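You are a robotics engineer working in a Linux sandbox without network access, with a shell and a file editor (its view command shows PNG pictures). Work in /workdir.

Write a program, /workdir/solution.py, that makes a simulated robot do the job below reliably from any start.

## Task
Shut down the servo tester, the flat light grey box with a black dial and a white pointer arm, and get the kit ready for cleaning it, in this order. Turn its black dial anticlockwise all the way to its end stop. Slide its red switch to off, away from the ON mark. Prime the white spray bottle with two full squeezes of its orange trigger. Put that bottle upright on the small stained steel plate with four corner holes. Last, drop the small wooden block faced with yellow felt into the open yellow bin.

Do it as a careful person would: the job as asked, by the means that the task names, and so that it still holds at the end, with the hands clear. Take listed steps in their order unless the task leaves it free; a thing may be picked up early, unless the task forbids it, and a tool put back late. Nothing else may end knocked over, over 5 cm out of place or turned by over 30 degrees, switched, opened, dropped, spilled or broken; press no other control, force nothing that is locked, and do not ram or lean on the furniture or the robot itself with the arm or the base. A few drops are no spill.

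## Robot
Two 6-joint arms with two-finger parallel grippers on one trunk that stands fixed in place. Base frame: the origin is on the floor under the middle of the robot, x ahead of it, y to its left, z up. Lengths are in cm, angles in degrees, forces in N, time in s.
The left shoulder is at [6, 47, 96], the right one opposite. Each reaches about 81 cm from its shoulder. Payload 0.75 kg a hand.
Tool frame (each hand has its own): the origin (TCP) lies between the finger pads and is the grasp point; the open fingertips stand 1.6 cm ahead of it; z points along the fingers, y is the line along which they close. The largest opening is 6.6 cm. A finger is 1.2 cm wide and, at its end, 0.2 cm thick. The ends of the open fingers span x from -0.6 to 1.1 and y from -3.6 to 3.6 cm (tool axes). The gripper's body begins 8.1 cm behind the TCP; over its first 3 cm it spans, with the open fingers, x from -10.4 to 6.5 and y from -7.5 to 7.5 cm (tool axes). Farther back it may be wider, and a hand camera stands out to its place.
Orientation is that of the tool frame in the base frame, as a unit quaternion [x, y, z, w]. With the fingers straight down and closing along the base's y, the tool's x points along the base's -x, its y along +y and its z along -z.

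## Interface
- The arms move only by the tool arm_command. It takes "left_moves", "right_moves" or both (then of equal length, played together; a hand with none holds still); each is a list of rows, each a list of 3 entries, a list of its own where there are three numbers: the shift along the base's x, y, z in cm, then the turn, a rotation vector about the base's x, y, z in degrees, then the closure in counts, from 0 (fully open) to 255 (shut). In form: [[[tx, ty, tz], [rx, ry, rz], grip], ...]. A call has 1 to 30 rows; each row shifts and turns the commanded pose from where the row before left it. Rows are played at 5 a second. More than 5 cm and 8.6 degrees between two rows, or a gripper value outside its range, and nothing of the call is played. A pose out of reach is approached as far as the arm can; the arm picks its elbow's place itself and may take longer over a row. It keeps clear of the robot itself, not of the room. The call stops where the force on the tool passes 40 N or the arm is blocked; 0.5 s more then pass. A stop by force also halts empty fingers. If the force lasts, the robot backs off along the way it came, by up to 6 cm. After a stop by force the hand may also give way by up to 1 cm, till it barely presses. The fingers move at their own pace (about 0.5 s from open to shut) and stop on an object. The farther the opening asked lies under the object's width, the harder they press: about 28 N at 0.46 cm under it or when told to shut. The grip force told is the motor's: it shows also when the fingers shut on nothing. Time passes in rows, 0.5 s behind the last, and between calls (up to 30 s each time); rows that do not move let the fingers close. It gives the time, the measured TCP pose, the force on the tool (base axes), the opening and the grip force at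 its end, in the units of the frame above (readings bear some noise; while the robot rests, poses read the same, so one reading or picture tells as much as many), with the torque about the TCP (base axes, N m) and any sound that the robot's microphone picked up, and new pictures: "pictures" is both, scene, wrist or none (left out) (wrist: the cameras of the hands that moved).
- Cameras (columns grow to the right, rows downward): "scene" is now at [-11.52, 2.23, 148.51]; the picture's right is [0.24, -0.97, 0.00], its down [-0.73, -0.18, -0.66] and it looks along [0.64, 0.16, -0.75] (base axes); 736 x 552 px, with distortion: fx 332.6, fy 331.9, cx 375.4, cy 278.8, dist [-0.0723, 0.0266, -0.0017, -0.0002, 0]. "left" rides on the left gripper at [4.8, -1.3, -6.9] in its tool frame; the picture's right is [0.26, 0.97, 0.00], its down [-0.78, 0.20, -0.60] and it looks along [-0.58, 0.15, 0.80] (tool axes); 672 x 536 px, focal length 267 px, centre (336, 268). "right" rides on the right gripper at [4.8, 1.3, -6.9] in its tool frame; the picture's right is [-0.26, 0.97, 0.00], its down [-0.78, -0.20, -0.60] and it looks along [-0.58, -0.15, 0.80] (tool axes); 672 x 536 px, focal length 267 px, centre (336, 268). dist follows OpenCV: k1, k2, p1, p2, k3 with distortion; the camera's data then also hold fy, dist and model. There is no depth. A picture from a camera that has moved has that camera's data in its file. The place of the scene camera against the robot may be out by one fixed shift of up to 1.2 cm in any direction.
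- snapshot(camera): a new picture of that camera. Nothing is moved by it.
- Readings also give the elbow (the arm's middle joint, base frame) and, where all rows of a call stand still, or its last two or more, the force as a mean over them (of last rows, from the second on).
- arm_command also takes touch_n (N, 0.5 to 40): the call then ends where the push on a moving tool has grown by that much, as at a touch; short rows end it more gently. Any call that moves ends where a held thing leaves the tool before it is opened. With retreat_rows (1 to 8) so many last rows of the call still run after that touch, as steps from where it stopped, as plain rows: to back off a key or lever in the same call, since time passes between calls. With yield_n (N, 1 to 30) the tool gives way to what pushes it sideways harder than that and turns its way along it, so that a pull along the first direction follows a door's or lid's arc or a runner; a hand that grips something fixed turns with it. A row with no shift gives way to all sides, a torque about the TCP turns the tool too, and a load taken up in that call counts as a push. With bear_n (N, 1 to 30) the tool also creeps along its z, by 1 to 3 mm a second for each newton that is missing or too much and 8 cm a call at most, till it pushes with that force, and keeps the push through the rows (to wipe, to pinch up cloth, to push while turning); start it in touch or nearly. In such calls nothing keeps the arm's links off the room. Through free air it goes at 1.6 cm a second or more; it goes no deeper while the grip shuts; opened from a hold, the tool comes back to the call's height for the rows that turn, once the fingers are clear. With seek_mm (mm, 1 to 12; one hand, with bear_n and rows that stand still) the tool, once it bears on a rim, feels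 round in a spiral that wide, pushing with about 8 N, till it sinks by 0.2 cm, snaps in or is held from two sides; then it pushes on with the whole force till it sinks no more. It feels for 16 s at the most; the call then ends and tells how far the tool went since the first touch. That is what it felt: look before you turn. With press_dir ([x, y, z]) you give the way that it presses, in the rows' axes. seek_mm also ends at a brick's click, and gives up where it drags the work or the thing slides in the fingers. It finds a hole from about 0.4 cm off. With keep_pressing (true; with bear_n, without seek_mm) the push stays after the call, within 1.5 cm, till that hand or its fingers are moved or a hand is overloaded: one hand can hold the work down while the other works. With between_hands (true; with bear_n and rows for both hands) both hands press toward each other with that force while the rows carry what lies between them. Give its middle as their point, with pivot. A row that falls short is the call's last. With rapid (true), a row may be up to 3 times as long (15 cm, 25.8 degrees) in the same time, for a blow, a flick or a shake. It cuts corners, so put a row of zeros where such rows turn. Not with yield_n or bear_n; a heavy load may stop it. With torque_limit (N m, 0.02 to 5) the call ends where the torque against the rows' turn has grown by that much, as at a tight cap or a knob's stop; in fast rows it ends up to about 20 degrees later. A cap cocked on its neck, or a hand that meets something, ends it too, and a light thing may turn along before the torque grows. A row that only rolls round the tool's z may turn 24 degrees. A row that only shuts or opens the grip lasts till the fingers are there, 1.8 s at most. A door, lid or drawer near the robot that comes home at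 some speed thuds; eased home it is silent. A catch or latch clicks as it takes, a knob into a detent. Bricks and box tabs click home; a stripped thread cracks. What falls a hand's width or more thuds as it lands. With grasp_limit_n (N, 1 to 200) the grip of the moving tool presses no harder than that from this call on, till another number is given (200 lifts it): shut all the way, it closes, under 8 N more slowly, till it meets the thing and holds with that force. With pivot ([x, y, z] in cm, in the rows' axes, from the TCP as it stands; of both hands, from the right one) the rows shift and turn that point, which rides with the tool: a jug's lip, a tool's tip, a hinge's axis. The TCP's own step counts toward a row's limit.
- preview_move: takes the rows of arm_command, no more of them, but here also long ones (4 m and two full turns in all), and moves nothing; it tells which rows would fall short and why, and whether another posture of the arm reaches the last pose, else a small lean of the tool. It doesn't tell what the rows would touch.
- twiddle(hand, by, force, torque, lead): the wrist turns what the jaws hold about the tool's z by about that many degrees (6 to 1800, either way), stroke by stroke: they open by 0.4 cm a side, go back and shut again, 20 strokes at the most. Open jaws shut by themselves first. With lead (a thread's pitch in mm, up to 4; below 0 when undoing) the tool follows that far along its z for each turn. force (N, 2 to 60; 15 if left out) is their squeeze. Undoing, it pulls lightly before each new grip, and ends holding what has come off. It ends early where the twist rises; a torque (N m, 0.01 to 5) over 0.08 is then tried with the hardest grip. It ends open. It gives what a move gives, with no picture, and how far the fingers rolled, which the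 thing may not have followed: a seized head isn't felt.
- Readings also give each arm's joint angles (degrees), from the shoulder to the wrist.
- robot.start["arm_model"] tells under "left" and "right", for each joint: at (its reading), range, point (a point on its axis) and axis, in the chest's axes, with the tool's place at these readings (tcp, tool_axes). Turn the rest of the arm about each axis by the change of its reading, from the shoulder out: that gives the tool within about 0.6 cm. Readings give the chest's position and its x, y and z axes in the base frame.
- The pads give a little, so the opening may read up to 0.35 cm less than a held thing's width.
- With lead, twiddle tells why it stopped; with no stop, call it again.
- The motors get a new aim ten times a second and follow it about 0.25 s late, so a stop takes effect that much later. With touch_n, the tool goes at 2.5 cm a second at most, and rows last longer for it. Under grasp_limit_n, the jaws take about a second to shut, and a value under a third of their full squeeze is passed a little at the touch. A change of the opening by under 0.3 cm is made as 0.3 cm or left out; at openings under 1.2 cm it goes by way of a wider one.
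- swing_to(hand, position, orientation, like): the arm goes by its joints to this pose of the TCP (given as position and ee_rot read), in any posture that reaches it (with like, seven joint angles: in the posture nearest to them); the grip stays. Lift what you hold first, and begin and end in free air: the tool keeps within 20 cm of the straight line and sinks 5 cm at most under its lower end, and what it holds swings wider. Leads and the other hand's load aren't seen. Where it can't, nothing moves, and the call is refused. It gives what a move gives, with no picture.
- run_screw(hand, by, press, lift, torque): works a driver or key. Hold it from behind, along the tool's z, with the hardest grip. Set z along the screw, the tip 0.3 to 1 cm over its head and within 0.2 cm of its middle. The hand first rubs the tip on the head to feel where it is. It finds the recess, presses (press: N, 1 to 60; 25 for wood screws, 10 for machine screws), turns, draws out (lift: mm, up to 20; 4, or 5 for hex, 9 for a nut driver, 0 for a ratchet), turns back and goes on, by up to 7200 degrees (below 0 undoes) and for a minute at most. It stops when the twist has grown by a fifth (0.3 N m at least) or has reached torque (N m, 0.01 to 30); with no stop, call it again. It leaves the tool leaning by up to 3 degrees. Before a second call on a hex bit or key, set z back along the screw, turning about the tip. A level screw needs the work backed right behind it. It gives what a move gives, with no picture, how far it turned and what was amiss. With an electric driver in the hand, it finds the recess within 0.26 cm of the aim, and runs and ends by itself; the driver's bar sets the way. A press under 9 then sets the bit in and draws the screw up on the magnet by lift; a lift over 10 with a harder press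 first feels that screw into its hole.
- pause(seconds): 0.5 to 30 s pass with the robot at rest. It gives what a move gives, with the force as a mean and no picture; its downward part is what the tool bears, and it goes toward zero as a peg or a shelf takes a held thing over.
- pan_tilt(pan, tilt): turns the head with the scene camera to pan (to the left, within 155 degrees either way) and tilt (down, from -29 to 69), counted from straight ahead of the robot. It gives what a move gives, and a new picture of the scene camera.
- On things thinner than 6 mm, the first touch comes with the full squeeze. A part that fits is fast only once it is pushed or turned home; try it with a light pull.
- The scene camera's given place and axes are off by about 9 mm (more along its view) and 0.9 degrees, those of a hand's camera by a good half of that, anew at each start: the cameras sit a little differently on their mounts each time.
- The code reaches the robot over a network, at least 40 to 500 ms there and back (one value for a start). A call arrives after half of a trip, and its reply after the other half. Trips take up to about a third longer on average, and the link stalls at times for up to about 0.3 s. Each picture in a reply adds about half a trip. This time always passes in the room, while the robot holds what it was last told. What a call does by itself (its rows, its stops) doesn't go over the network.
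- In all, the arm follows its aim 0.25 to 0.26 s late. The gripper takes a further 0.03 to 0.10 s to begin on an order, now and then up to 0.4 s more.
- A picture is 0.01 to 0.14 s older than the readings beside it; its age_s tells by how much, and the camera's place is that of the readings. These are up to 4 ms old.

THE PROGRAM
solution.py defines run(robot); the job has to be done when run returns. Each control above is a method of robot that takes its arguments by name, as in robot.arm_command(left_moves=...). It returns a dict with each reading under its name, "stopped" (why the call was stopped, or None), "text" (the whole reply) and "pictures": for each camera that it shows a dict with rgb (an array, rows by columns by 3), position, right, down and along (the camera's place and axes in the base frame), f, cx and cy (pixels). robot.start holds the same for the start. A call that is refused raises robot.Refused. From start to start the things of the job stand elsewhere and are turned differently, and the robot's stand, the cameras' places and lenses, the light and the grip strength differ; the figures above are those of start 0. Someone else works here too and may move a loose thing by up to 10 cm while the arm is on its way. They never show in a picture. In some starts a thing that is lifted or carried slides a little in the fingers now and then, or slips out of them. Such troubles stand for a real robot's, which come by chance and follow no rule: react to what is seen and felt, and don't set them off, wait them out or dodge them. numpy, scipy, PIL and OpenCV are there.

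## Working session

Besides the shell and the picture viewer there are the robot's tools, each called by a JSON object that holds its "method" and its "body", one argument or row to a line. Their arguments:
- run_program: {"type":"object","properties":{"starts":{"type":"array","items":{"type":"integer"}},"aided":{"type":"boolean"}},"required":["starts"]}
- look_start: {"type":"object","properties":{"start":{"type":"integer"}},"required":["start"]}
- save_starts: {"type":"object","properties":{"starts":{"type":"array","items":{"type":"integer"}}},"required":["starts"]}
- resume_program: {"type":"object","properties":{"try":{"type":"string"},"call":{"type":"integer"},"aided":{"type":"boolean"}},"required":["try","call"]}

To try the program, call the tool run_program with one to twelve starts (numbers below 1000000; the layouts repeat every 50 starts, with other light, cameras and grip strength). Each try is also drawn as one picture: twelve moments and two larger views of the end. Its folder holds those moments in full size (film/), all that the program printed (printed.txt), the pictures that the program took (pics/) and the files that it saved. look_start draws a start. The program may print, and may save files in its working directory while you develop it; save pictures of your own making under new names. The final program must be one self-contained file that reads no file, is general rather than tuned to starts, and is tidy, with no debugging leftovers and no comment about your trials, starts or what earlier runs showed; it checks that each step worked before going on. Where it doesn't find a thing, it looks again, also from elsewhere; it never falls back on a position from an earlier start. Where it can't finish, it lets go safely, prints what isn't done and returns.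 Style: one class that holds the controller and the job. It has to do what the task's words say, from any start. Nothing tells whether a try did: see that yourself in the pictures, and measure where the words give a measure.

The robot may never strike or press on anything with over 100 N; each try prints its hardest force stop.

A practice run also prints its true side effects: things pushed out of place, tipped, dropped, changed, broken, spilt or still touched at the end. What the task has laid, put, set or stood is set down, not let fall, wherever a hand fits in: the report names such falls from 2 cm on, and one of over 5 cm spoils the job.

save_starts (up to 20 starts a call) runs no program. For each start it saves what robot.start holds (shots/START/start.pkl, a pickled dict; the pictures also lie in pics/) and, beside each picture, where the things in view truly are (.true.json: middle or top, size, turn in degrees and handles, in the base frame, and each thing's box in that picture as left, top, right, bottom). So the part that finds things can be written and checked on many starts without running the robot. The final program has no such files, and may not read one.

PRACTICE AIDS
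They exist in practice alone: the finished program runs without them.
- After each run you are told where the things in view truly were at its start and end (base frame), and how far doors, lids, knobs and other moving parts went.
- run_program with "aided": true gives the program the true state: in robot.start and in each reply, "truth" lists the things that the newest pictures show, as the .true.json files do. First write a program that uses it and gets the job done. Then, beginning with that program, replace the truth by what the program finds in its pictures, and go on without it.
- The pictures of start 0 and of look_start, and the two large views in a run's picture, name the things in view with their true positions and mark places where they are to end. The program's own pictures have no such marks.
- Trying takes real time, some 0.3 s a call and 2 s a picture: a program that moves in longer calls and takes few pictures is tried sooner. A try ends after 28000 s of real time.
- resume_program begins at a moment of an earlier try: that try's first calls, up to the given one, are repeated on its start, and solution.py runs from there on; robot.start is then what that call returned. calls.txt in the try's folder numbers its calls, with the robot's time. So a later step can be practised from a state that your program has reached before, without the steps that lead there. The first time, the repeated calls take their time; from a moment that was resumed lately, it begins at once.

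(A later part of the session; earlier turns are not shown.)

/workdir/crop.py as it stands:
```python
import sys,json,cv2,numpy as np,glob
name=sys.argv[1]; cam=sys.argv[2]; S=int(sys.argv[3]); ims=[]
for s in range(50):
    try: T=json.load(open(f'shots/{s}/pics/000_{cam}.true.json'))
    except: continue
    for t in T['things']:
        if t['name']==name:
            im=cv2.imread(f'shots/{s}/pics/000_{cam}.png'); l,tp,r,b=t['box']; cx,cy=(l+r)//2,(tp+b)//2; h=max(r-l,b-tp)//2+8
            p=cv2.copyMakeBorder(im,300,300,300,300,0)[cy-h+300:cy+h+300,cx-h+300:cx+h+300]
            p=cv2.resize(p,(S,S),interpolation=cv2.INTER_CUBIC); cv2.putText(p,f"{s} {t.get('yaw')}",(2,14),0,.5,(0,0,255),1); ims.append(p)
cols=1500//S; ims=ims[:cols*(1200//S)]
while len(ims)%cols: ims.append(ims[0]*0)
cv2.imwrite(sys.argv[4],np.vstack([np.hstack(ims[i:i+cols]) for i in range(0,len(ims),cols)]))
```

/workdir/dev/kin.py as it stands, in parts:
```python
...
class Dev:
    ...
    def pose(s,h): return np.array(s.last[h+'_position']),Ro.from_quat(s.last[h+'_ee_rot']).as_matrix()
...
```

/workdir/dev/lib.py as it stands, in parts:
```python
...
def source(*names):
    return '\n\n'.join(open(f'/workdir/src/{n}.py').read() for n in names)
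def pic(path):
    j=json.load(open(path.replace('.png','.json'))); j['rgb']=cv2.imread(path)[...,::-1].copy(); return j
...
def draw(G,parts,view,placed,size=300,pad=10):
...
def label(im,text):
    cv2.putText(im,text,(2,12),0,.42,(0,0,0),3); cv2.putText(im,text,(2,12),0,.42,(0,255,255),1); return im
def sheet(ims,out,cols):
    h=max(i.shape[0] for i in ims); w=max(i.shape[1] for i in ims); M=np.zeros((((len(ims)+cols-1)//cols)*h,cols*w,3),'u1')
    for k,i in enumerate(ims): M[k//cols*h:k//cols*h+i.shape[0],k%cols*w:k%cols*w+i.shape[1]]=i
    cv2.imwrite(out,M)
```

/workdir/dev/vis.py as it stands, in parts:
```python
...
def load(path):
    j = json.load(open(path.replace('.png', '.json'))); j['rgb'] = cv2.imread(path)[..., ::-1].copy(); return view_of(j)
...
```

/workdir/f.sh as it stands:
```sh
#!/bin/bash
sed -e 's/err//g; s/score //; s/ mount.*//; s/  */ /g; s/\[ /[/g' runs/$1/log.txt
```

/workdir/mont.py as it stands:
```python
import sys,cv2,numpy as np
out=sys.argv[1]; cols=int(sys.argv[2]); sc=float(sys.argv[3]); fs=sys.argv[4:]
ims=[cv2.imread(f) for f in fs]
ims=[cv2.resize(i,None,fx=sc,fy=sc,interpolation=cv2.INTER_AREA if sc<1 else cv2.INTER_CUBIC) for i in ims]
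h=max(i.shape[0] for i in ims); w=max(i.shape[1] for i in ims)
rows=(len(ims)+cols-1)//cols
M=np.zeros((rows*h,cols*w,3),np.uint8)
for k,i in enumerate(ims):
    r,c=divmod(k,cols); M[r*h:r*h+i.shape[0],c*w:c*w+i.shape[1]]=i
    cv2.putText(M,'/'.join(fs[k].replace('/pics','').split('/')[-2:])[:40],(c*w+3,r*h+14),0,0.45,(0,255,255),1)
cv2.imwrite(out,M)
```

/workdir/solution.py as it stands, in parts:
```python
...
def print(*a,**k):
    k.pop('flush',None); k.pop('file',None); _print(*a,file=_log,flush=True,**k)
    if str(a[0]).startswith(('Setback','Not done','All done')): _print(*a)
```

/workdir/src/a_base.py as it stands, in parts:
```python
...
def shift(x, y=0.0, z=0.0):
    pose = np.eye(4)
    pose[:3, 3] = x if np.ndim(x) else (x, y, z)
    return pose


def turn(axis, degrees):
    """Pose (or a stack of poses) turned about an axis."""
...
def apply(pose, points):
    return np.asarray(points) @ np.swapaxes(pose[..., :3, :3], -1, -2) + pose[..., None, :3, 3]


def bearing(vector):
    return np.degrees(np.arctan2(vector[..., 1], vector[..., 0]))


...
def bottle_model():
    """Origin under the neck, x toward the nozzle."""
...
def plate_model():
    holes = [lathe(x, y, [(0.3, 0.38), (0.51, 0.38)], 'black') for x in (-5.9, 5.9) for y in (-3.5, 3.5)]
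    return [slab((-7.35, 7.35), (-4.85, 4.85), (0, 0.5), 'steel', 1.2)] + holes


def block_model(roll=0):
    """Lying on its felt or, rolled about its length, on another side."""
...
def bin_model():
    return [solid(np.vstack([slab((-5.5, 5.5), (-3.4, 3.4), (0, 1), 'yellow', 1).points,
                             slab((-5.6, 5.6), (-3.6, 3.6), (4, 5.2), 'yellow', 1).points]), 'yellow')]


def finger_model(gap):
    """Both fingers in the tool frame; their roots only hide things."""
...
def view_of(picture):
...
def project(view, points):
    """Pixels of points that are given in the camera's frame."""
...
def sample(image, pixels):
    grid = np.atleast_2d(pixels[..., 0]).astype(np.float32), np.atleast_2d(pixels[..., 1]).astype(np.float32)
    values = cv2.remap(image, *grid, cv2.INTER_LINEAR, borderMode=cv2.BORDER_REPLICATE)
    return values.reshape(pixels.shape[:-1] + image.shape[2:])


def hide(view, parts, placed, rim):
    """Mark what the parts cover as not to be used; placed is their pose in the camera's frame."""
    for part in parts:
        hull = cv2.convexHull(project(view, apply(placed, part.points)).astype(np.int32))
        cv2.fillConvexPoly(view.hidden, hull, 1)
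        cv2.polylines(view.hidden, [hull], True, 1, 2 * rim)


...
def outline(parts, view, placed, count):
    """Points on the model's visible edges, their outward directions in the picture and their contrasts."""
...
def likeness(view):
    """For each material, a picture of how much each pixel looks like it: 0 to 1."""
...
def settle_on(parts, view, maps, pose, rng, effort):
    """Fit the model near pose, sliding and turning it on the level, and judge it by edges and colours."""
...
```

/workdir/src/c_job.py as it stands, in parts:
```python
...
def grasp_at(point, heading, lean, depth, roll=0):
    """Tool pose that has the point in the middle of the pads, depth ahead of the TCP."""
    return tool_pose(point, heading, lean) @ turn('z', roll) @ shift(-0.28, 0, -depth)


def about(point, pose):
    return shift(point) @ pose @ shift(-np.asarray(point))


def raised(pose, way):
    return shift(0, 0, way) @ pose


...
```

```bash
cd /workdir && ./f.sh 039_start115 | awk '/== put the bottle/{p=1} p' | cut -c1-260 | grep "survey\|look bin\|Setback\|==\|plan" | head -50
```

```text
126.4 [114] == put the bottle on the plate
126.4 [115] survey 0.6s bottle 0.59 (-0.5 1.0 0.0 y-0 t0) block 0.93 (-0.8 1.3 0.0 y-1 t0) bin 0.70 (-0.3 1.9 0.0 y1 t0) tester 0.52 (-1.2 0.8 0.0 y0 t0) plate 0.53 (-1.0 1.4 0.0 y-1 t0)
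126.4 [116] survey 0.6s bottle 0.59 (-0.5 1.0 0.0 y-0 t0) block 0.92 (-0.8 1.3 0.0 y-1 t0) bin 0.78 (-0.3 1.9 0.0 y1 t0) tester 0.53 (-1.2 0.8 0.0 y0 t0) plate 0.54 (-1.0 1.4 0.0 y-1 t0)
126.4 [116] plan bottle right flip 1 cost 1.37 heading -11 lean 88 [76. 12. 114. -90. 87. 126.] goal [55. 6.]
169.8 [156] == put the bottle on the plate
169.8 [157] survey 0.6s bottle 0.61 (-0.4 1.3 0.5 y-2 t0) block 0.99 (-0.9 1.3 0.0 y-1 t0) bin 0.73 (-0.5 1.9 0.0 y1 t0) tester 0.51 (-1.3 0.8 0.0 y0 t0) plate 0.73 (-1.1 1.4 0.0 y-1 t0)
169.8 [158] survey 0.6s bottle 0.62 (-0.4 1.3 0.5 y-2 t0) block 0.98 (-0.9 1.3 0.0 y-1 t0) bin 0.75 (-0.5 1.9 0.0 y1 t0) tester 0.52 (-1.3 0.8 0.0 y0 t0) plate 0.80 (-1.1 1.4 0.0 y-1 t0)
169.8 [158] == drop the block into the bin
169.8 [159] survey 0.6s bottle 0.62 (-0.4 1.3 0.5 y-2 t0) block 0.98 (-0.9 1.3 0.0 y-1 t0) bin 0.79 (-0.4 1.9 0.0 y1 t0) tester 0.51 (-1.3 0.8 0.0 y0 t0) plate 0.75 (-1.1 1.3 0.0 y-1 t0)
169.8 [160] survey 0.6s bottle 0.63 (-0.4 1.3 0.5 y-2 t0) block 0.98 (-0.9 1.3 0.0 y-1 t0) bin 0.74 (-0.5 1.9 0.0 y1 t0) tester 0.50 (-1.3 0.8 0.0 y0 t0) plate 0.76 (-1.1 1.3 0.0 y-1 t0)
169.8 [160] plan block left flip 1 cost 1.04 heading -69 lean 40 [44. 10. 93. 24. 42. -38.] goal [45. 26.]
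195.2 [178] look bin 0.93 seen 0.05 (0.6 0.5 0.0 y1 t0) d [-0. -0.22 0. -0.26] skew [-0. 0. 0. -0.5 -1.2 0.7]
Setback (drop the block into the bin): the bin is not where it was
213.0 [185] == drop the block into the bin
213.0 [186] survey 1.2s bottle 0.61 (0.7 -0.2 0.5 y-2 t0) block 0.99 (0.3 -0.1 0.0 y-1 t0) bin 0.53 (0.7 0.5 0.0 y1 t0) tester 0.51 (-0.2 -0.6 0.0 y0 t0) plate 0.74 (0.0 -0.1 0.0 y-1 t0)
213.0 [187] survey 0.7s bottle 0.61 (0.7 -0.2 0.5 y-2 t0) block 1.01 (0.2 -0.1 0.0 y-1 t0) bin 0.76 (0.7 0.5 0.0 y1 t0) tester 0.51 (-0.2 -0.6 0.0 y0 t0) plate 0.77 (0.0 -0.1 0.0 y-1 t0)
213.0 [187] plan block left flip 1 cost 1.93 heading -68 lean 40 [44. 13. 88. 22. 43. -35.] goal [46. 24.]
239.9 [208] look bin 0.93 seen 0.04 (0.9 0.3 0.0 y1 t0) d [-0. -0.54 0. -0.45] skew [-0.3 0.2 0.2 -0.6 -1.3 0.7]
Setback (drop the block into the bin): the bin is not where it was
257.2 [215] == drop the block into the bin
257.2 [216] survey 1.4s bottle 0.59 (1.0 -0.4 0.5 y-2 t0) block 0.97 (0.5 -0.4 0.0 y-0 t0) bin 0.51 (0.9 0.3 0.0 y1 t0) tester 0.53 (0.0 -0.8 0.0 y0 t0) plate 0.74 (0.3 -0.3 0.0 y-1 t0)
257.2 [217] survey 0.7s bottle 0.62 (1.0 -0.4 0.5 y-2 t0) block 0.98 (0.5 -0.4 0.0 y-1 t0) bin 0.75 (0.9 0.3 0.0 y1 t0) tester 0.50 (0.0 -0.8 0.0 y0 t0) plate 0.76 (0.2 -0.3 0.0 y-1 t0)
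257.2 [217] plan block left flip 1 cost 2.83 heading -68 lean 40 [45. 15. 86. 21. 43. -34.] goal [46. 24.]
285.9 [241] look bin 0.94 seen 0.06 (0.9 0.2 0.0 y1 t0) d [-0. 0.57 0. 0.02] skew [-0.3 0.1 0.2 -0.4 -1.2 0.3]
Setback (drop the block into the bin): the bin is not where it was
303.3 [248] == drop the block into the bin
303.3 [249] survey 1.3s bottle 0.64 (1.0 -0.4 0.5 y-2 t0) block 0.99 (0.4 -0.4 0.0 y-0 t0) bin 0.51 (0.9 0.2 0.0 y1 t0) tester 0.53 (0.0 -0.9 0.0 y0 t0) plate 0.78 (0.2 -0.3 0.0 y-1 t0)
303.3 [250] survey 0.7s bottle 0.63 (0.9 -0.4 0.5 y-2 t0) block 0.97 (0.4 -0.4 0.0 y-1 t0) bin 0.75 (0.9 0.2 0.0 y1 t0) tester 0.52 (0.0 -0.9 0.0 y0 t0) plate 0.76 (0.2 -0.3 0.0 y-1 t0)
303.3 [250] plan block left flip 1 cost 3.23 heading -68 lean 56 [41. 9. 107. 65. 24. -78.] goal [45. 24.]
330.7 [272] look bin 0.33 seen 0.33 (0.2 10.3 0.2 y-23 t0) d [4.11 9.23 0.22 -24.62] skew [1.7 -2. 1. 4.4 1.8 -3.7]
Setback (drop the block into the bin): the bin is 10 cm from where it seemed to be
351.6 [281] == drop the block into the bin
351.6 [282] survey 0.9s bottle 0.64 (0.9 -0.4 0.5 y-2 t0) block 0.89 (0.3 -0.4 0.0 y-1 t0) bin 0.50 (0.8 0.2 0.0 y1 t0) tester 0.51 (-0.0 -0.9 0.0 y0 t0) plate 0.76 (0.2 -0.3 0.0 y-1 t0)
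351.6 [283] survey 0.4s bottle 0.61 (0.9 -0.4 0.5 y-2 t0) block 0.94 (0.4 -0.4 0.0 y-1 t0) bin 0.75 (0.8 0.2 0.0 y1 t0) tester 0.49 (-0.1 -0.9 0.0 y0 t0) plate 0.71 (0.2 -0.3 0.0 y-0 t0)
351.6 [283] plan block right flip 1 cost 2.34 heading 103 lean 48 [25. 33. 63. 48. 77. -87.] goal [46. -6.]
408.4 [308] == drop the block into the bin
408.4 [309] survey 0.4s bottle 0.63 (-0.3 1.0 0.5 y-2 t0) block 0.94 (-0.8 1.0 0.0 y0 t0) bin 0.75 (-0.4 1.7 0.0 y1 t0) tester 0.50 (-1.3 0.6 0.0 y0 t0) plate 0.79 (-1.0 1.1 0.0 y-1 t0)
408.4 [310] survey 0.4s bottle 0.60 (-0.3 1.0 0.5 y-2 t0) block 0.96 (-0.8 1.0 0.0 y-0 t0) bin 0.76 (-0.4 1.7 0.0 y1 t0) tester 0.50 (-1.3 0.6 0.0 y0 t0) plate 0.72 (-1.0 1.1 0.0 y-1 t0)
408.4 [310] plan block left flip 1 cost 3.82 heading -65 lean 40 [46. 18. 82. 18. 44. -28.] goal [45. 26.]
431.8 [329] look bin 0.11 seen 0.49 (-0.3 10.3 0.2 y-20 t0) d [-0.42 -9.25 0.19 8.73] skew [1.6 -2. 0.8 4.3 1.6 -3.9]
Setback (drop the block into the bin): the bin is 10 cm from where it seemed to be
451.2 [338] == drop the block into the bin
451.2 [339] survey 0.8s bottle 0.63 (0.8 -0.1 0.5 y-2 t0) block 0.87 (0.2 -0.2 0.0 y-0 t0) bin 0.51 (0.7 0.5 0.0 y1 t0) tester 0.50 (-0.2 -0.6 0.0 y0 t0) plate 0.76 (0.1 -0.0 0.0 y-1 t0)
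451.2 [340] survey 0.4s bottle 0.60 (0.8 -0.1 0.5 y-2 t0) block 0.91 (0.3 -0.2 0.0 y-1 t0) bin 0.77 (0.7 0.5 0.0 y1 t0) tester 0.53 (-0.2 -0.6 0.0 y0 t0) plate 0.78 (0.1 -0.0 0.0 y-1 t0)
451.2 [340] plan block right flip -1 cost 2.12 heading 101 lean 40 [24. 33. 57. -141. -82. 100.] goal [44. -5.]
517.3 [372] == drop the block into the bin
517.3 [373] survey 0.4s bottle 0.61 (-0.7 1.3 0.5 y-2 t0) block 0.98 (-1.3 1.2 0.0 y0 t0) bin 0.76 (-0.8 1.9 0.0 y1 t0) tester 0.52 (-1.7 0.8 0.0 y0 t0) plate 0.77 (-1.5 1.3 0.0 y-1 t0)
517.3 [374] survey 0.4s bottle 0.61 (-0.8 1.3 0.5 y-2 t0) block 0.97 (-1.3 1.2 0.0 y-1 t0) bin 0.74 (-0.8 1.9 0.0 y1 t0) tester 0.51 (-1.7 0.8 0.0 y0 t0) plate 0.75 (-1.5 1.4 0.0 y-1 t0)
517.3 [374] plan block right flip 1 cost 1.61 heading 87 lean 48 [30. 12. 96. 51. 54. -82.] goal [44. -0.]
579.3 [399] == drop the block into the bin
```

```bash
cd /workdir && ./f.sh 039_start115 | awk '/== drop the block/{n++} n==1||n==4||n==6||n>=9' | cut -c1-200 | grep "look bin\|Setback\|==\|plan\|load" | head -50; cat dev/crop.py; ls runs/039_start119/pics | sed -n '1,200p' | tr '\n' ' '
```

```text
169.8 [158] == drop the block into the bin
169.8 [160] plan block left flip 1 cost 1.04 heading -69 lean 40 [44. 10. 93. 24. 42. -38.] goal [45. 26.]
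195.2 [177] load 0.50 seen 0.85 [-0.1 0.1 -0.2 0.2 4.4 -0.1] 
195.2 [178] look bin 0.93 seen 0.05 (0.6 0.5 0.0 y1 t0) d [-0. -0.22 0. -0.26] skew [-0. 0. 0. -0.5 -1.2 0.7]
Setback (drop the block into the bin): the bin is not where it was
303.3 [248] == drop the block into the bin
303.3 [250] plan block left flip 1 cost 3.23 heading -68 lean 56 [41. 9. 107. 65. 24. -78.] goal [45. 24.]
330.7 [271] load 0.39 seen 0.83 [-0.1 0.1 -0.2 0.4 -0.8 0.1] 
330.7 [272] look bin 0.33 seen 0.33 (0.2 10.3 0.2 y-23 t0) d [4.11 9.23 0.22 -24.62] skew [1.7 -2. 1. 4.4 1.8 -3.7]
Setback (drop the block into the bin): the bin is 10 cm from where it seemed to be
408.4 [308] == drop the block into the bin
408.4 [310] plan block left flip 1 cost 3.82 heading -65 lean 40 [46. 18. 82. 18. 44. -28.] goal [45. 26.]
431.8 [328] load 0.48 seen 0.85 [0. 0.1 -0.2 0.2 4.4 -0.3] 
431.8 [329] look bin 0.11 seen 0.49 (-0.3 10.3 0.2 y-20 t0) d [-0.42 -9.25 0.19 8.73] skew [1.6 -2. 0.8 4.3 1.6 -3.9]
Setback (drop the block into the bin): the bin is 10 cm from where it seemed to be
579.3 [399] == drop the block into the bin
579.3 [401] plan block left flip -1 cost 1.18 heading -9 lean 40 [69. 23. 74. 142. -66. -109.] goal [45. 26.]
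602.4 [419] load 0.48 seen 0.86 [-0.1 -0.1 -0.2 0.1 4.1 -0.5] 
602.4 [420] look bin 0.89 seen 0.04 (0.9 0.7 0.0 y1 t0) d [-0. -0.33 -0. -0.65] skew [0.1 0.5 0.1 -0.9 -0.8 0.1]
Setback (drop the block into the bin): the bin is not where it was
619.7 [428] == drop the block into the bin
619.7 [430] plan block left flip 1 cost 1.51 heading -10 lean 40 [68. 27. 68. -37. 67. 67.] goal [46. 25.]
640.6 [447] load 0.46 seen 0.86 [-0.1 -0.1 -0.1 -0.1 4.5 -0.2] 
640.6 [448] look bin 0.93 seen 0.06 (1.2 0.8 0.0 y1 t0) d [-0. -0.13 -0. -0.23] skew [-0.4 -0.2 0.3 0.7 -1.6 -0.1]
Setback (drop the block into the bin): the bin is not where it was
655.1 [454] == drop the block into the bin
655.1 [456] plan block left flip -1 cost 2.34 heading -10 lean 40 [67. 27. 67. 144. -66. -114.] goal [46. 25.]
680.2 [476] load 0.49 seen 0.85 [-0.1 0.1 -0.2 0. 3.8 -0.2] 
680.2 [477] look bin 0.91 seen 0.06 (1.2 0.4 0.0 y1 t0) d [-0. -0.13 -0.03 -0.02] skew [-0.1 0.3 0.3 -0.6 -0.8 0.3]
Setback (drop the block into the bin): the bin is not where it was
698.2 [485] == drop the block into the bin
698.2 [487] plan block left flip 1 cost 2.62 heading -10 lean 40 [67. 28. 65. -36. 67. 66.] goal [46. 24.]
723.4 [509] load 0.51 seen 0.85 [-0. -0. -0.2 0.1 4. 0.1] 
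723.4 [510] look bin 0.92 seen 0.07 (1.3 0.6 -0.0 y1 t0) d [-0. -0.06 -0. -0.42] skew [-0.4 -0.3 0.3 0.8 -1.8 0.1]
725.7 [513] look bin 0.86 seen 0.21 (1.2 0.7 -0.0 y1 t0) d [-0.01 0.1 -0.02 0.08] skew [-0.5 -0.3 0.2 0.7 -1.8 0.1]
730.8 [518] look bin 0.87 seen 0.98 (0.8 0.5 -0.0 y1 t0) d [-0.44 -0.06 -0. 0.07] skew [-0.5 -0.3 0.2 0.9 -1.7 -0.1]
736.9 [522] == see that the bottle still stands on the plate
import sys,cv2,numpy as np
out=sys.argv[1]; ims=[]
for a in sys.argv[2:]:
    run,idx=a.split(':'); im=cv2.imread(f'/workdir/runs/{run}/looks.png'); w=im.shape[1]//6; h=300
    h=im.shape[0]//round(im.shape[0]/300)
    for k in map(int,idx.split(',')): ims.append(cv2.resize(im[k//6*h:k//6*h+h,k%6*w:k%6*w+w],(400,400),interpolation=cv2.INTER_CUBIC))
while len(ims)%3: ims.append(0*ims[0])
cv2.imwrite(out,np.vstack([np.hstack(ims[i:i+3]) for i in range(0,len(ims),3)]))
000_left.json 000_left.png 000_right.json 000_right.png 000_scene.json 000_scene.png 004_scene.json 004_scene.png 005_scene.json 005_scene.png 010_right.json 010_right.png 014_right.json 014_right.png 016_right.json 016_right.png 030_right.json 030_right.png 035_scene.json 035_scene.png 040_right.json 040_right.png 044_right.json 044_right.png 047_right.json 047_right.png 062_right.json 062_right.png 067_scene.json 067_scene.png 074_left.json 074_left.png 078_left.json 078_left.png 080_left.json 080_left.png 094_left.json 094_left.png 098_left.json 098_left.png 100_left.json 100_left.png 102_left.json 102_left.png 109_scene.json 109_scene.png 110_scene.json 110_scene.png 111_scene.json 111_scene.png 112_scene.json 112_scene.png 113_scene.json 113_scene.png 120_left.json 120_left.png 123_left.json 123_left.png 125_left.json 125_left.png 136_left.json 136_left.png 141_left.json 141_left.png 145_left.json 145_left.png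 147_left.json 147_left.png 149_left.json 149_left.png 151_left.json 151_left.png 158_scene.json 158_scene.png 159_scene.json 159_scene.png 160_scene.json 160_scene.png 161_scene.json 161_scene.png 165_left.json 165_left.png 168_left.json 168_left.png 171_left.json 171_left.png 184_left.json 184_left.png 185_left.json 185_left.png 187_left.json 187_left.png 194_left.json 194_left.png 198_scene.json 198_scene.png 199_scene.json 199_scene.png 200_scene.json 200_scene.png 206_right.json 206_right.png 210_right.json 210_right.png 212_right.json 212_right.png 225_right.json 225_right.png 230_right.json 230_right.png 234_right.json 234_right.png 236_right.json 236_right.png 238_right.json 238_right.png 243_scene.json 243_scene.png 
```

```bash
cd /workdir && rm -f m.png && python - <<'E'
import cv2,numpy as np
p='runs/039_start119/pics/'
a=cv2.imread(p+'161_scene.png'); b=cv2.imread(p+'198_scene.png'); c=cv2.imread(p+'243_scene.png')
f=lambda im:cv2.resize(im[110:290,290:450],(480,540),interpolation=cv2.INTER_CUBIC)
top=np.hstack([f(a),f(b),f(c)])
import glob
fs=sorted(glob.glob('runs/039_start115/pics/*left.png'))
print([x[-12:] for x in fs][:14])
cv2.imwrite('m.png',top)
E
grep -n "snapshot" runs/039_start115/calls.txt | awk -F'[: ]' '$2>=160 && $2<=185' 
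```

```text
['000_left.png', '187_left.png', '190_left.png', '192_left.png', '202_left.png', '203_left.png', '217_left.png', '220_left.png', '222_left.png', '235_left.png', '236_left.png', '250_left.png', '253_left.png', '255_left.png']
160:160 171.9 s snapshot
164:164 176.3 s snapshot
167:167 178.7 s snapshot
169:169 180.2 s snapshot
177:177 195.3 s snapshot
178:178 195.6 s snapshot
```

View /workdir/m.png

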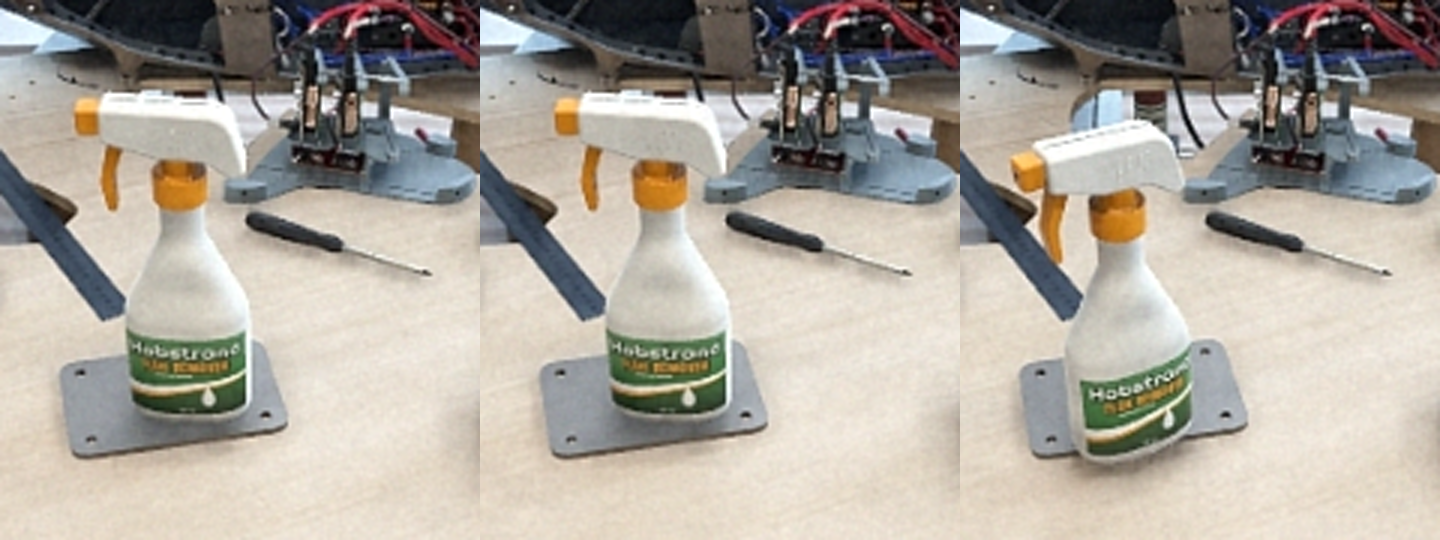

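```bash
cd /workdir && cat dev/lib.py; cat runs/039_start119/pics/161_scene.json; ls shots | tr '\n' ' '; ls dev
```

```text
import sys,json,pickle,glob,os,time
import numpy as np, cv2
np.set_printoptions(linewidth=200,suppress=True,precision=2)
def source(*names):
    return '\n\n'.join(open(f'/workdir/src/{n}.py').read() for n in names)
def pic(path):
    j=json.load(open(path.replace('.png','.json'))); j['rgb']=cv2.imread(path)[...,::-1].copy(); return j
def truth(s):
    th={}
    for c in ['left','right','scene']:
        for t in json.load(open(f'/workdir/shots/{s}/pics/000_{c}.true.json'))['things']: th[t['name']]=t
    return th
NAMES=dict(tester='servo tester',bottle='flux remover bottle',plate='steel plate',block='felt block',bin='parts bin')
def true_pose(G,th,name):
    shift,turn=G['shift'],G['turn']
    if name=='tester' and 'servo tester' not in th:
        c=th['servo dial']['centre']; return shift(c[0]+.6,c[1]-3.9,90)
    t=th[NAMES[name]]; T=shift(t['centre'][0],t['centre'][1],90)
    if name=='tester': return T@turn('z',t['yaw']+90)
    if name=='bottle': return T@turn('z',t['yaw']+180)@shift(-.8)
    return T@turn('z',t['yaw'])
def draw(G,parts,view,placed,size=300,pad=10):
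    P,N,W=G['outline'](parts,view,placed,700); uv=G['project'](view,G['apply'](placed,P)); h,w=view.log.shape[:2]
    uv=uv[(uv>0).all(1)&(uv<[w,h]).all(1)]
    rgb=(np.exp(view.log)-15).clip(0,255); rgb[view.hidden>0]=rgb[view.hidden>0]*[1,1,.5]+[0,0,60]; rgb=rgb.astype('u1')
    if len(uv)<2: uv=np.array([[0,0],[w,h]])
    l,t=np.maximum(uv.min(0)-pad,0).astype(int); r,b=np.minimum(uv.max(0)+pad,[w,h]).astype(int); S=size/max(r-l,b-t)
    im=cv2.resize(rgb[t:b,l:r,::-1],None,fx=S,fy=S,interpolation=cv2.INTER_CUBIC)
    for p in uv: cv2.circle(im,tuple(((p-[l,t]+.5)*S).astype(int).tolist()),0,(0,255,0),-1)
    return im
def label(im,text):
    cv2.putText(im,text,(2,12),0,.42,(0,0,0),3); cv2.putText(im,text,(2,12),0,.42,(0,255,255),1); return im
def sheet(ims,out,cols):
    h=max(i.shape[0] for i in ims); w=max(i.shape[1] for i in ims); M=np.zeros((((len(ims)+cols-1)//cols)*h,cols*w,3),'u1')
    for k,i in enumerate(ims): M[k//cols*h:k//cols*h+i.shape[0],k%cols*w:k%cols*w+i.shape[1]]=i
    cv2.imwrite(out,M)
{"position": [-10.81, 0.0, 149.17], "right": [0.0004, -1.0, 0.0], "down": [-0.7059, -0.0003, -0.7083], "along": [0.7083, 0.0003, -0.7059], "f": 409.6, "cx": 375.4, "cy": 278.8, "fy": 408.8, "dist": [-0.0723, 0.0266, -0.0017, -0.0002, 0], "model": "radial", "age_s": 0.116}0 1 10 11 12 13 14 15 16 17 18 19 2 20 21 22 23 24 25 26 27 28 29 3 4 5 6 7 8 9 __pycache__
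c1.pkl
c2.pkl
crop.py
edit.py
exp.py
fing0.py
hook.py
kin.py
lib.py
looks.pkl
pnp0.py
scores.py
sw.py
t_arm.py
t_bare.py
t_bin.py
t_bot.py
t_bot0.py
t_bundle.py
t_col.py
t_collect.py
t_crop.py
t_dbg.py
t_fing.py
t_fing2.py
t_first.py
t_fit.py
t_lag.py
t_lag2.py
t_looks.py
t_m.py
t_m2.py
t_m3.py
t_maps.py
t_mark.py
t_mount.py
t_mount2.py
t_mount3.py
t_mount4.py
t_mount5.py
t_pl.py
t_pl2.py
t_plan.py
t_rest.py
t_search.py
t_tab.py
t_tester.py
vis.py
zoom.py
```

```bash
cd /workdir && rm -f m.png && cat > dev/t_119.py <<'E'
import sys; sys.path.insert(0,'/workdir/dev')
from lib import *
exec(source('a_base'))
G=globals(); rng=np.random.default_rng(0)
v=view_of(pic('runs/039_start119/pics/161_scene.png')); maps=likeness(v)
T=shift(56.7,4.7,90.5)@turn('z',-94+180)@shift(-.8); P=shift(57.4,5.3,90)@turn('z',-79)
fp=settle_on(plate_model(),v,maps,P,rng,8); print('plate',fp.pose[:3,3]-P[:3,3],fp.score)
e=fp.pose[:3,3]-P[:3,3]
ims=[label(draw(G,plate_model(),v,inv(v.pose)@fp.pose,450),'plate')]
B=bottle_model()
ims.append(label(draw(G,B,v,inv(v.pose)@shift(e)@T,450,15),'true+e'))
for k in range(4):
    f=settle_on(B,v,maps,shift(e)@shift(k,0,0)@T,rng,4); print('bottle',f.pose[:3,3]-T[:3,3]-e,bearing(f.pose[:2,0])-bearing(T[:2,0]),f.score,f.merit)
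ims.append(label(draw(G,B,v,inv(v.pose)@f.pose,450,15),'fit'))
sheet(ims,'m.png',3)
E
OMP_NUM_THREADS=1 python dev/t_119.py
```

```text
plate [1.94 1.57 0.  ] 0.4704646533265115
bottle [ 1.34 -0.27  0.  ] 1.5824114022701394 0.42557908784049214 0.2250579917626876
bottle [ 1.76 -0.18  0.  ] 5.968481234936462 0.4359875293719668 0.23291448162289727
bottle [ 2.24 -0.1   0.  ] 0.7308990183140054 0.40445365884773943 0.24885543659853812
bottle [3.49 0.03 0.  ] 4.3867966158147595 0.4324178666857231 0.24961372273566776
```

View /workdir/m.png

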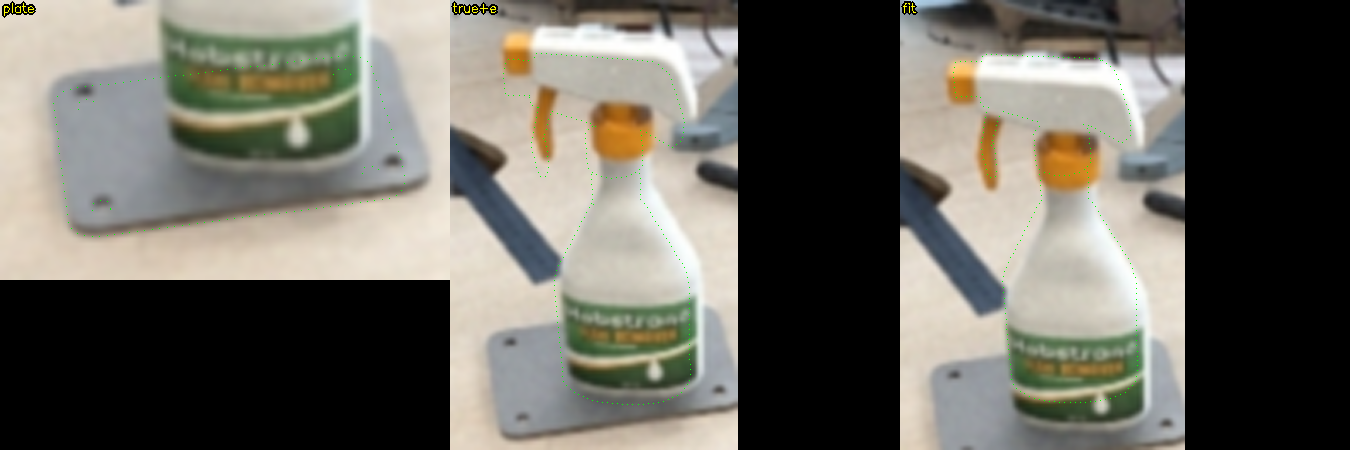

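{"method": "save_starts", "body": {
  "starts": [100,101,102,103,104,105,106,107,108,109,110,111,112,113,114,115,116,117,118,119]
}}

```text
shots/100: start.pkl, pics/000_scene.true.json, pics/000_right.true.json, pics/000_left.true.json
shots/101: start.pkl, pics/000_scene.true.json, pics/000_right.true.json, pics/000_left.true.json
shots/102: start.pkl, pics/000_scene.true.json, pics/000_right.true.json, pics/000_left.true.json
shots/103: start.pkl, pics/000_scene.true.json, pics/000_right.true.json, pics/000_left.true.json
shots/104: start.pkl, pics/000_scene.true.json, pics/000_right.true.json, pics/000_left.true.json
shots/105: start.pkl, pics/000_scene.true.json, pics/000_right.true.json, pics/000_left.true.json
shots/106: start.pkl, pics/000_scene.true.json, pics/000_right.true.json, pics/000_left.true.json
shots/107: start.pkl, pics/000_scene.true.json, pics/000_right.true.json, pics/000_left.true.json
shots/108: start.pkl, pics/000_scene.true.json, pics/000_right.true.json, pics/000_left.true.json
shots/109: start.pkl, pics/000_scene.true.json, pics/000_right.true.json, pics/000_left.true.json
shots/110: start.pkl, pics/000_scene.true.json, pics/000_right.true.json, pics/000_left.true.json
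shots/111: start.pkl, pics/000_scene.true.json, pics/000_right.true.json, pics/000_left.true.json
shots/112: start.pkl, pics/000_scene.true.json, pics/000_right.true.json, pics/000_left.true.json
shots/113: start.pkl, pics/000_scene.true.json, pics/000_right.true.json, pics/000_left.true.json
shots/114: start.pkl, pics/000_scene.true.json, pics/000_right.true.json, pics/000_left.true.json
shots/115: start.pkl, pics/000_scene.true.json, pics/000_right.true.json, pics/000_left.true.json
shots/116: start.pkl, pics/000_scene.true.json, pics/000_right.true.json, pics/000_left.true.json
shots/117: start.pkl, pics/000_scene.true.json, pics/000_right.true.json, pics/000_left.true.json
shots/118: start.pkl, pics/000_scene.true.json, pics/000_right.true.json, pics/000_left.true.json
shots/119: start.pkl, pics/000_scene.true.json, pics/000_right.true.json, pics/000_left.true.json
```

{"method": "save_starts", "body": {
  "starts": [120,121,122,123,124,125,126,127,128,129,150,151,152,153,154,155,156,157,158,159]
}}

```text
shots/120: start.pkl, pics/000_scene.true.json, pics/000_right.true.json, pics/000_left.true.json
shots/121: start.pkl, pics/000_scene.true.json, pics/000_right.true.json, pics/000_left.true.json
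shots/122: start.pkl, pics/000_scene.true.json, pics/000_right.true.json, pics/000_left.true.json
shots/123: start.pkl, pics/000_scene.true.json, pics/000_right.true.json, pics/000_left.true.json
shots/124: start.pkl, pics/000_scene.true.json, pics/000_right.true.json, pics/000_left.true.json
shots/125: start.pkl, pics/000_scene.true.json, pics/000_right.true.json, pics/000_left.true.json
shots/126: start.pkl, pics/000_scene.true.json, pics/000_right.true.json, pics/000_left.true.json
shots/127: start.pkl, pics/000_scene.true.json, pics/000_right.true.json, pics/000_left.true.json
shots/128: start.pkl, pics/000_scene.true.json, pics/000_right.true.json, pics/000_left.true.json
shots/129: start.pkl, pics/000_scene.true.json, pics/000_right.true.json, pics/000_left.true.json
shots/150: start.pkl, pics/000_scene.true.json, pics/000_right.true.json, pics/000_left.true.json
shots/151: start.pkl, pics/000_scene.true.json, pics/000_right.true.json, pics/000_left.true.json
shots/152: start.pkl, pics/000_scene.true.json, pics/000_right.true.json, pics/000_left.true.json
shots/153: start.pkl, pics/000_scene.true.json, pics/000_right.true.json, pics/000_left.true.json
shots/154: start.pkl, pics/000_scene.true.json, pics/000_right.true.json, pics/000_left.true.json
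shots/155: start.pkl, pics/000_scene.true.json, pics/000_right.true.json, pics/000_left.true.json
shots/156: start.pkl, pics/000_scene.true.json, pics/000_right.true.json, pics/000_left.true.json
shots/157: start.pkl, pics/000_scene.true.json, pics/000_right.true.json, pics/000_left.true.json
shots/158: start.pkl, pics/000_scene.true.json, pics/000_right.true.json, pics/000_left.true.json
shots/159: start.pkl, pics/000_scene.true.json, pics/000_right.true.json, pics/000_left.true.json
```

```bash
cd /workdir && cat dev/t_search.py; rm -f m.png; python mont.py m.png 3 0.7 runs/039_start115/pics/203_left.png $(ls runs/039_start115/pics/*left.png | sed -n '21p') $(ls runs/039_start115/pics/*left.png | tail -2 | head -1)
```

```text
import sys; sys.path.insert(0,'/workdir/dev')
from lib import *
exec(source('a_base','b_arm')); G=globals(); rng=np.random.default_rng(0)
models=dict(bottle=bottle_model(),block=block_model(),bin=bin_model(),tester=tester_model(),plate=plate_model())
ims=[]
for a in sys.argv[2:]:
    t0=time.time()
    if a.isdigit():
        s=int(a); st=pickle.load(open(f'shots/{s}/start.pkl','rb')); v=view_of(st['pictures']['scene'])
        for h,sd in (('left',-1),('right',1)):
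            B=arm_balls(Record(side=sd),np.delete(st[h+'_joint angles'],2)); X=apply(inv(v.pose),B[:,:3])
            for u,x,b in zip(project(v,X),X,B): cv2.circle(v.hidden,tuple(u.astype(int).tolist()),int((b[3]+1)*v.focus[0]/x[2]),1,-1)
    else: s=int(a.split('start')[1].split('/')[0])%50; v=view_of(pic(a))
    th=truth(s); out='%2d'%s
    maps=likeness(v)
    for n,parts in models.items():
        f=search(parts,v,maps,rng)
        try: T=true_pose(G,th,n)
        except KeyError: T=np.eye(4)
        def ok(f): return norm(f.pose[:2,3]-T[:2,3])<6 and abs(wrap(bearing(f.pose[:2,0])-bearing(T[:2,0]),360 if n in('bottle','tester') else 180))<12
        P=outline(parts,v,inv(v.pose)@T,200)[0]; vis=1-sample(v.hidden,project(v,apply(inv(v.pose)@T,P))).mean() if len(P) else 0
        e=(f.pose-T)[:2,3]; ey=wrap(bearing(f.pose[:2,0])-bearing(T[:2,0]),360 if n in('bottle','tester') else 180)
        out+=' | %s %s %.2f %4.1f %4.1f %3d'%(n[:3],'  ' if ok(f) else 'XX' if vis>.6 else '--',f.merit,*e,ey)
        if not ok(f) and vis>.6: ims+=[label(draw(G,parts,v,inv(v.pose)@f.pose,200),f'{s} {n} found'),label(draw(G,parts,v,inv(v.pose)@T,200),'true')]
        if f.merit>.15: hide(v,parts,inv(v.pose)@f.pose,1)
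    print(out,'%.1f'%(time.time()-t0),flush=True)
if ims: sheet(ims,sys.argv[1],8)
```

View /workdir/m.png

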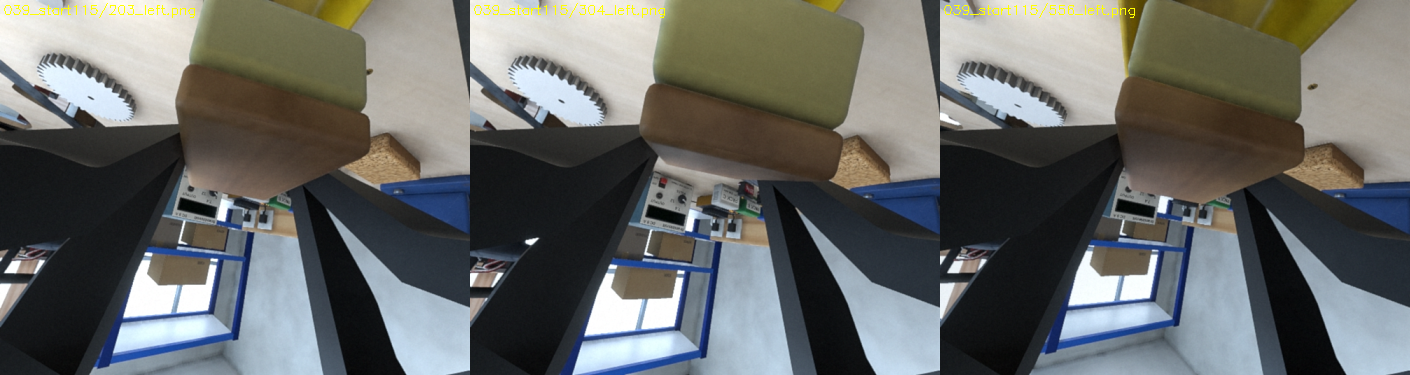

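```bash
cd /workdir && cat > dev/t_vant.py <<'E'
import sys; sys.path.insert(0,'/workdir/dev')
from lib import *
exec(source('a_base','b_arm','c_job').split('class Job')[0])
st=pickle.load(open('shots/115/start.pkl','rb')); p=st['pictures']['left']
H=shift(np.array(st['left_position'])); H[:3,:3]=Rotation.from_quat(st['left_ee_rot']).as_matrix()
mount=inv(H)@view_of(p).pose; B=bin_model()
rules=[(0,5),(0,3),(0,2),(3,3),(5,3),(7,3),(5,5),(8,5),(11,5),(8,4)]
print('lean  ',rules)
for lean in (0,15,30,40,48,56):
  for pitch in (0,-20,20):
    g=grasp_at((0,0,2.7+(lean>50)*.3),0,lean,.6); v=view_of(p); hide(v,finger_model(4.4),inv(mount),7); hide(v,block_model(),inv(g@mount),12)
    goal=raised(about((0,0,1.85),turn('y',pitch)),4.6)@g; out=[]
    for b,r in rules:
        L=np.sin(np.radians(lean-pitch))
        cam=shift(-b*L/.64,0,r)@goal@mount
        P=outline(B,v,inv(cam),2000)[0]
        n=(sample(v.hidden,project(v,apply(inv(cam),P)))==0) if len(P) else np.zeros(1)
        out.append('%.2f/%4d'%(n.mean(),n.sum()))
    print(lean,pitch,'%3.0f'%np.degrees(np.arccos(-goal[2,2])),' '.join(out))
E
OMP_NUM_THREADS=1 python dev/t_vant.py
```

```text
lean   [(0, 5), (0, 3), (0, 2), (3, 3), (5, 3), (7, 3), (5, 5), (8, 5), (11, 5), (8, 4)]
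0 0   0 0.39/ 179 0.43/ 220 0.50/ 273 0.43/ 220 0.43/ 220 0.43/ 220 0.39/ 179 0.39/ 179 0.39/ 179 0.40/ 192
0 -20  20 0.36/ 139 0.40/ 171 0.48/ 215 0.47/ 228 0.47/ 217 0.40/ 172 0.44/ 195 0.37/ 146 0.24/  84 0.36/ 144
0 20  20 0.03/  14 0.26/ 123 0.39/ 198 0.36/ 177 0.42/ 215 0.39/ 183 0.37/ 166 0.42/ 189 0.40/ 149 0.40/ 177
15 0  15 0.33/ 134 0.36/ 161 0.40/ 189 0.43/ 218 0.42/ 203 0.36/ 161 0.41/ 183 0.35/ 142 0.23/  86 0.34/ 144
15 -20  35 0.39/ 150 0.39/ 164 0.41/ 178 0.40/ 160 0.48/ 219 0.37/ 145 0.42/ 164 0.38/ 140 0.00/   0 0.34/ 124
15 20   5 0.35/ 155 0.38/ 191 0.44/ 235 0.40/ 208 0.42/ 220 0.39/ 204 0.38/ 179 0.41/ 194 0.38/ 180 0.39/ 197
30 0  30 0.36/ 138 0.35/ 147 0.38/ 169 0.36/ 150 0.45/ 212 0.37/ 153 0.40/ 163 0.32/ 121 0.00/   0 0.28/ 108
30 -20  50 0.51/ 206 0.46/ 199 0.47/ 208 0.43/ 153 0.45/ 172 0.46/ 171 0.39/ 125 0.41/ 145 0.00/   0 0.34/ 120
30 20  10 0.36/ 157 0.36/ 173 0.39/ 196 0.43/ 224 0.40/ 201 0.37/ 176 0.40/ 183 0.36/ 154 0.27/ 109 0.35/ 158
40 0  40 0.40/ 159 0.41/ 175 0.41/ 183 0.39/ 150 0.45/ 193 0.36/ 142 0.36/ 125 0.32/ 118 0.00/   0 0.27/  99
40 -20  60 0.62/ 262 0.52/ 234 0.52/ 238 0.44/ 148 0.44/ 144 0.43/ 163 0.38/ 110 0.41/ 128 0.33/  93 0.45/ 159
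40 20  20 0.31/ 120 0.34/ 147 0.34/ 155 0.39/ 178 0.43/ 211 0.37/ 166 0.40/ 178 0.32/ 130 0.00/   0 0.31/ 130
48 0  48 0.45/ 186 0.43/ 188 0.46/ 211 0.40/ 144 0.44/ 168 0.36/ 138 0.37/ 118 0.41/ 148 0.00/   0 0.35/ 124
48 -20  68 0.78/ 341 0.54/ 238 0.50/ 207 0.45/ 146 0.46/ 140 0.42/ 131 0.42/ 108 0.44/ 111 0.51/ 146 0.43/ 123
48 20  28 0.33/ 126 0.37/ 158 0.38/ 174 0.37/ 152 0.44/ 212 0.36/ 154 0.37/ 152 0.30/ 117 0.00/   0 0.28/ 110
56 0  56 0.53/ 224 0.45/ 205 0.46/ 216 0.38/ 128 0.41/ 136 0.39/ 153 0.34/ 100 0.39/ 126 0.30/  85 0.43/ 154
56 -20  76 0.00/   0 0.00/   0 0.00/   0 0.44/ 132 0.45/ 123 0.44/ 112 0.53/ 120 0.48/ 102 0.48/ 101 0.45/ 106
56 20  36 0.33/ 130 0.37/ 159 0.39/ 179 0.35/ 135 0.41/ 175 0.34/ 139 0.31/ 109 0.32/ 124 0.00/   0 0.28/ 108
```

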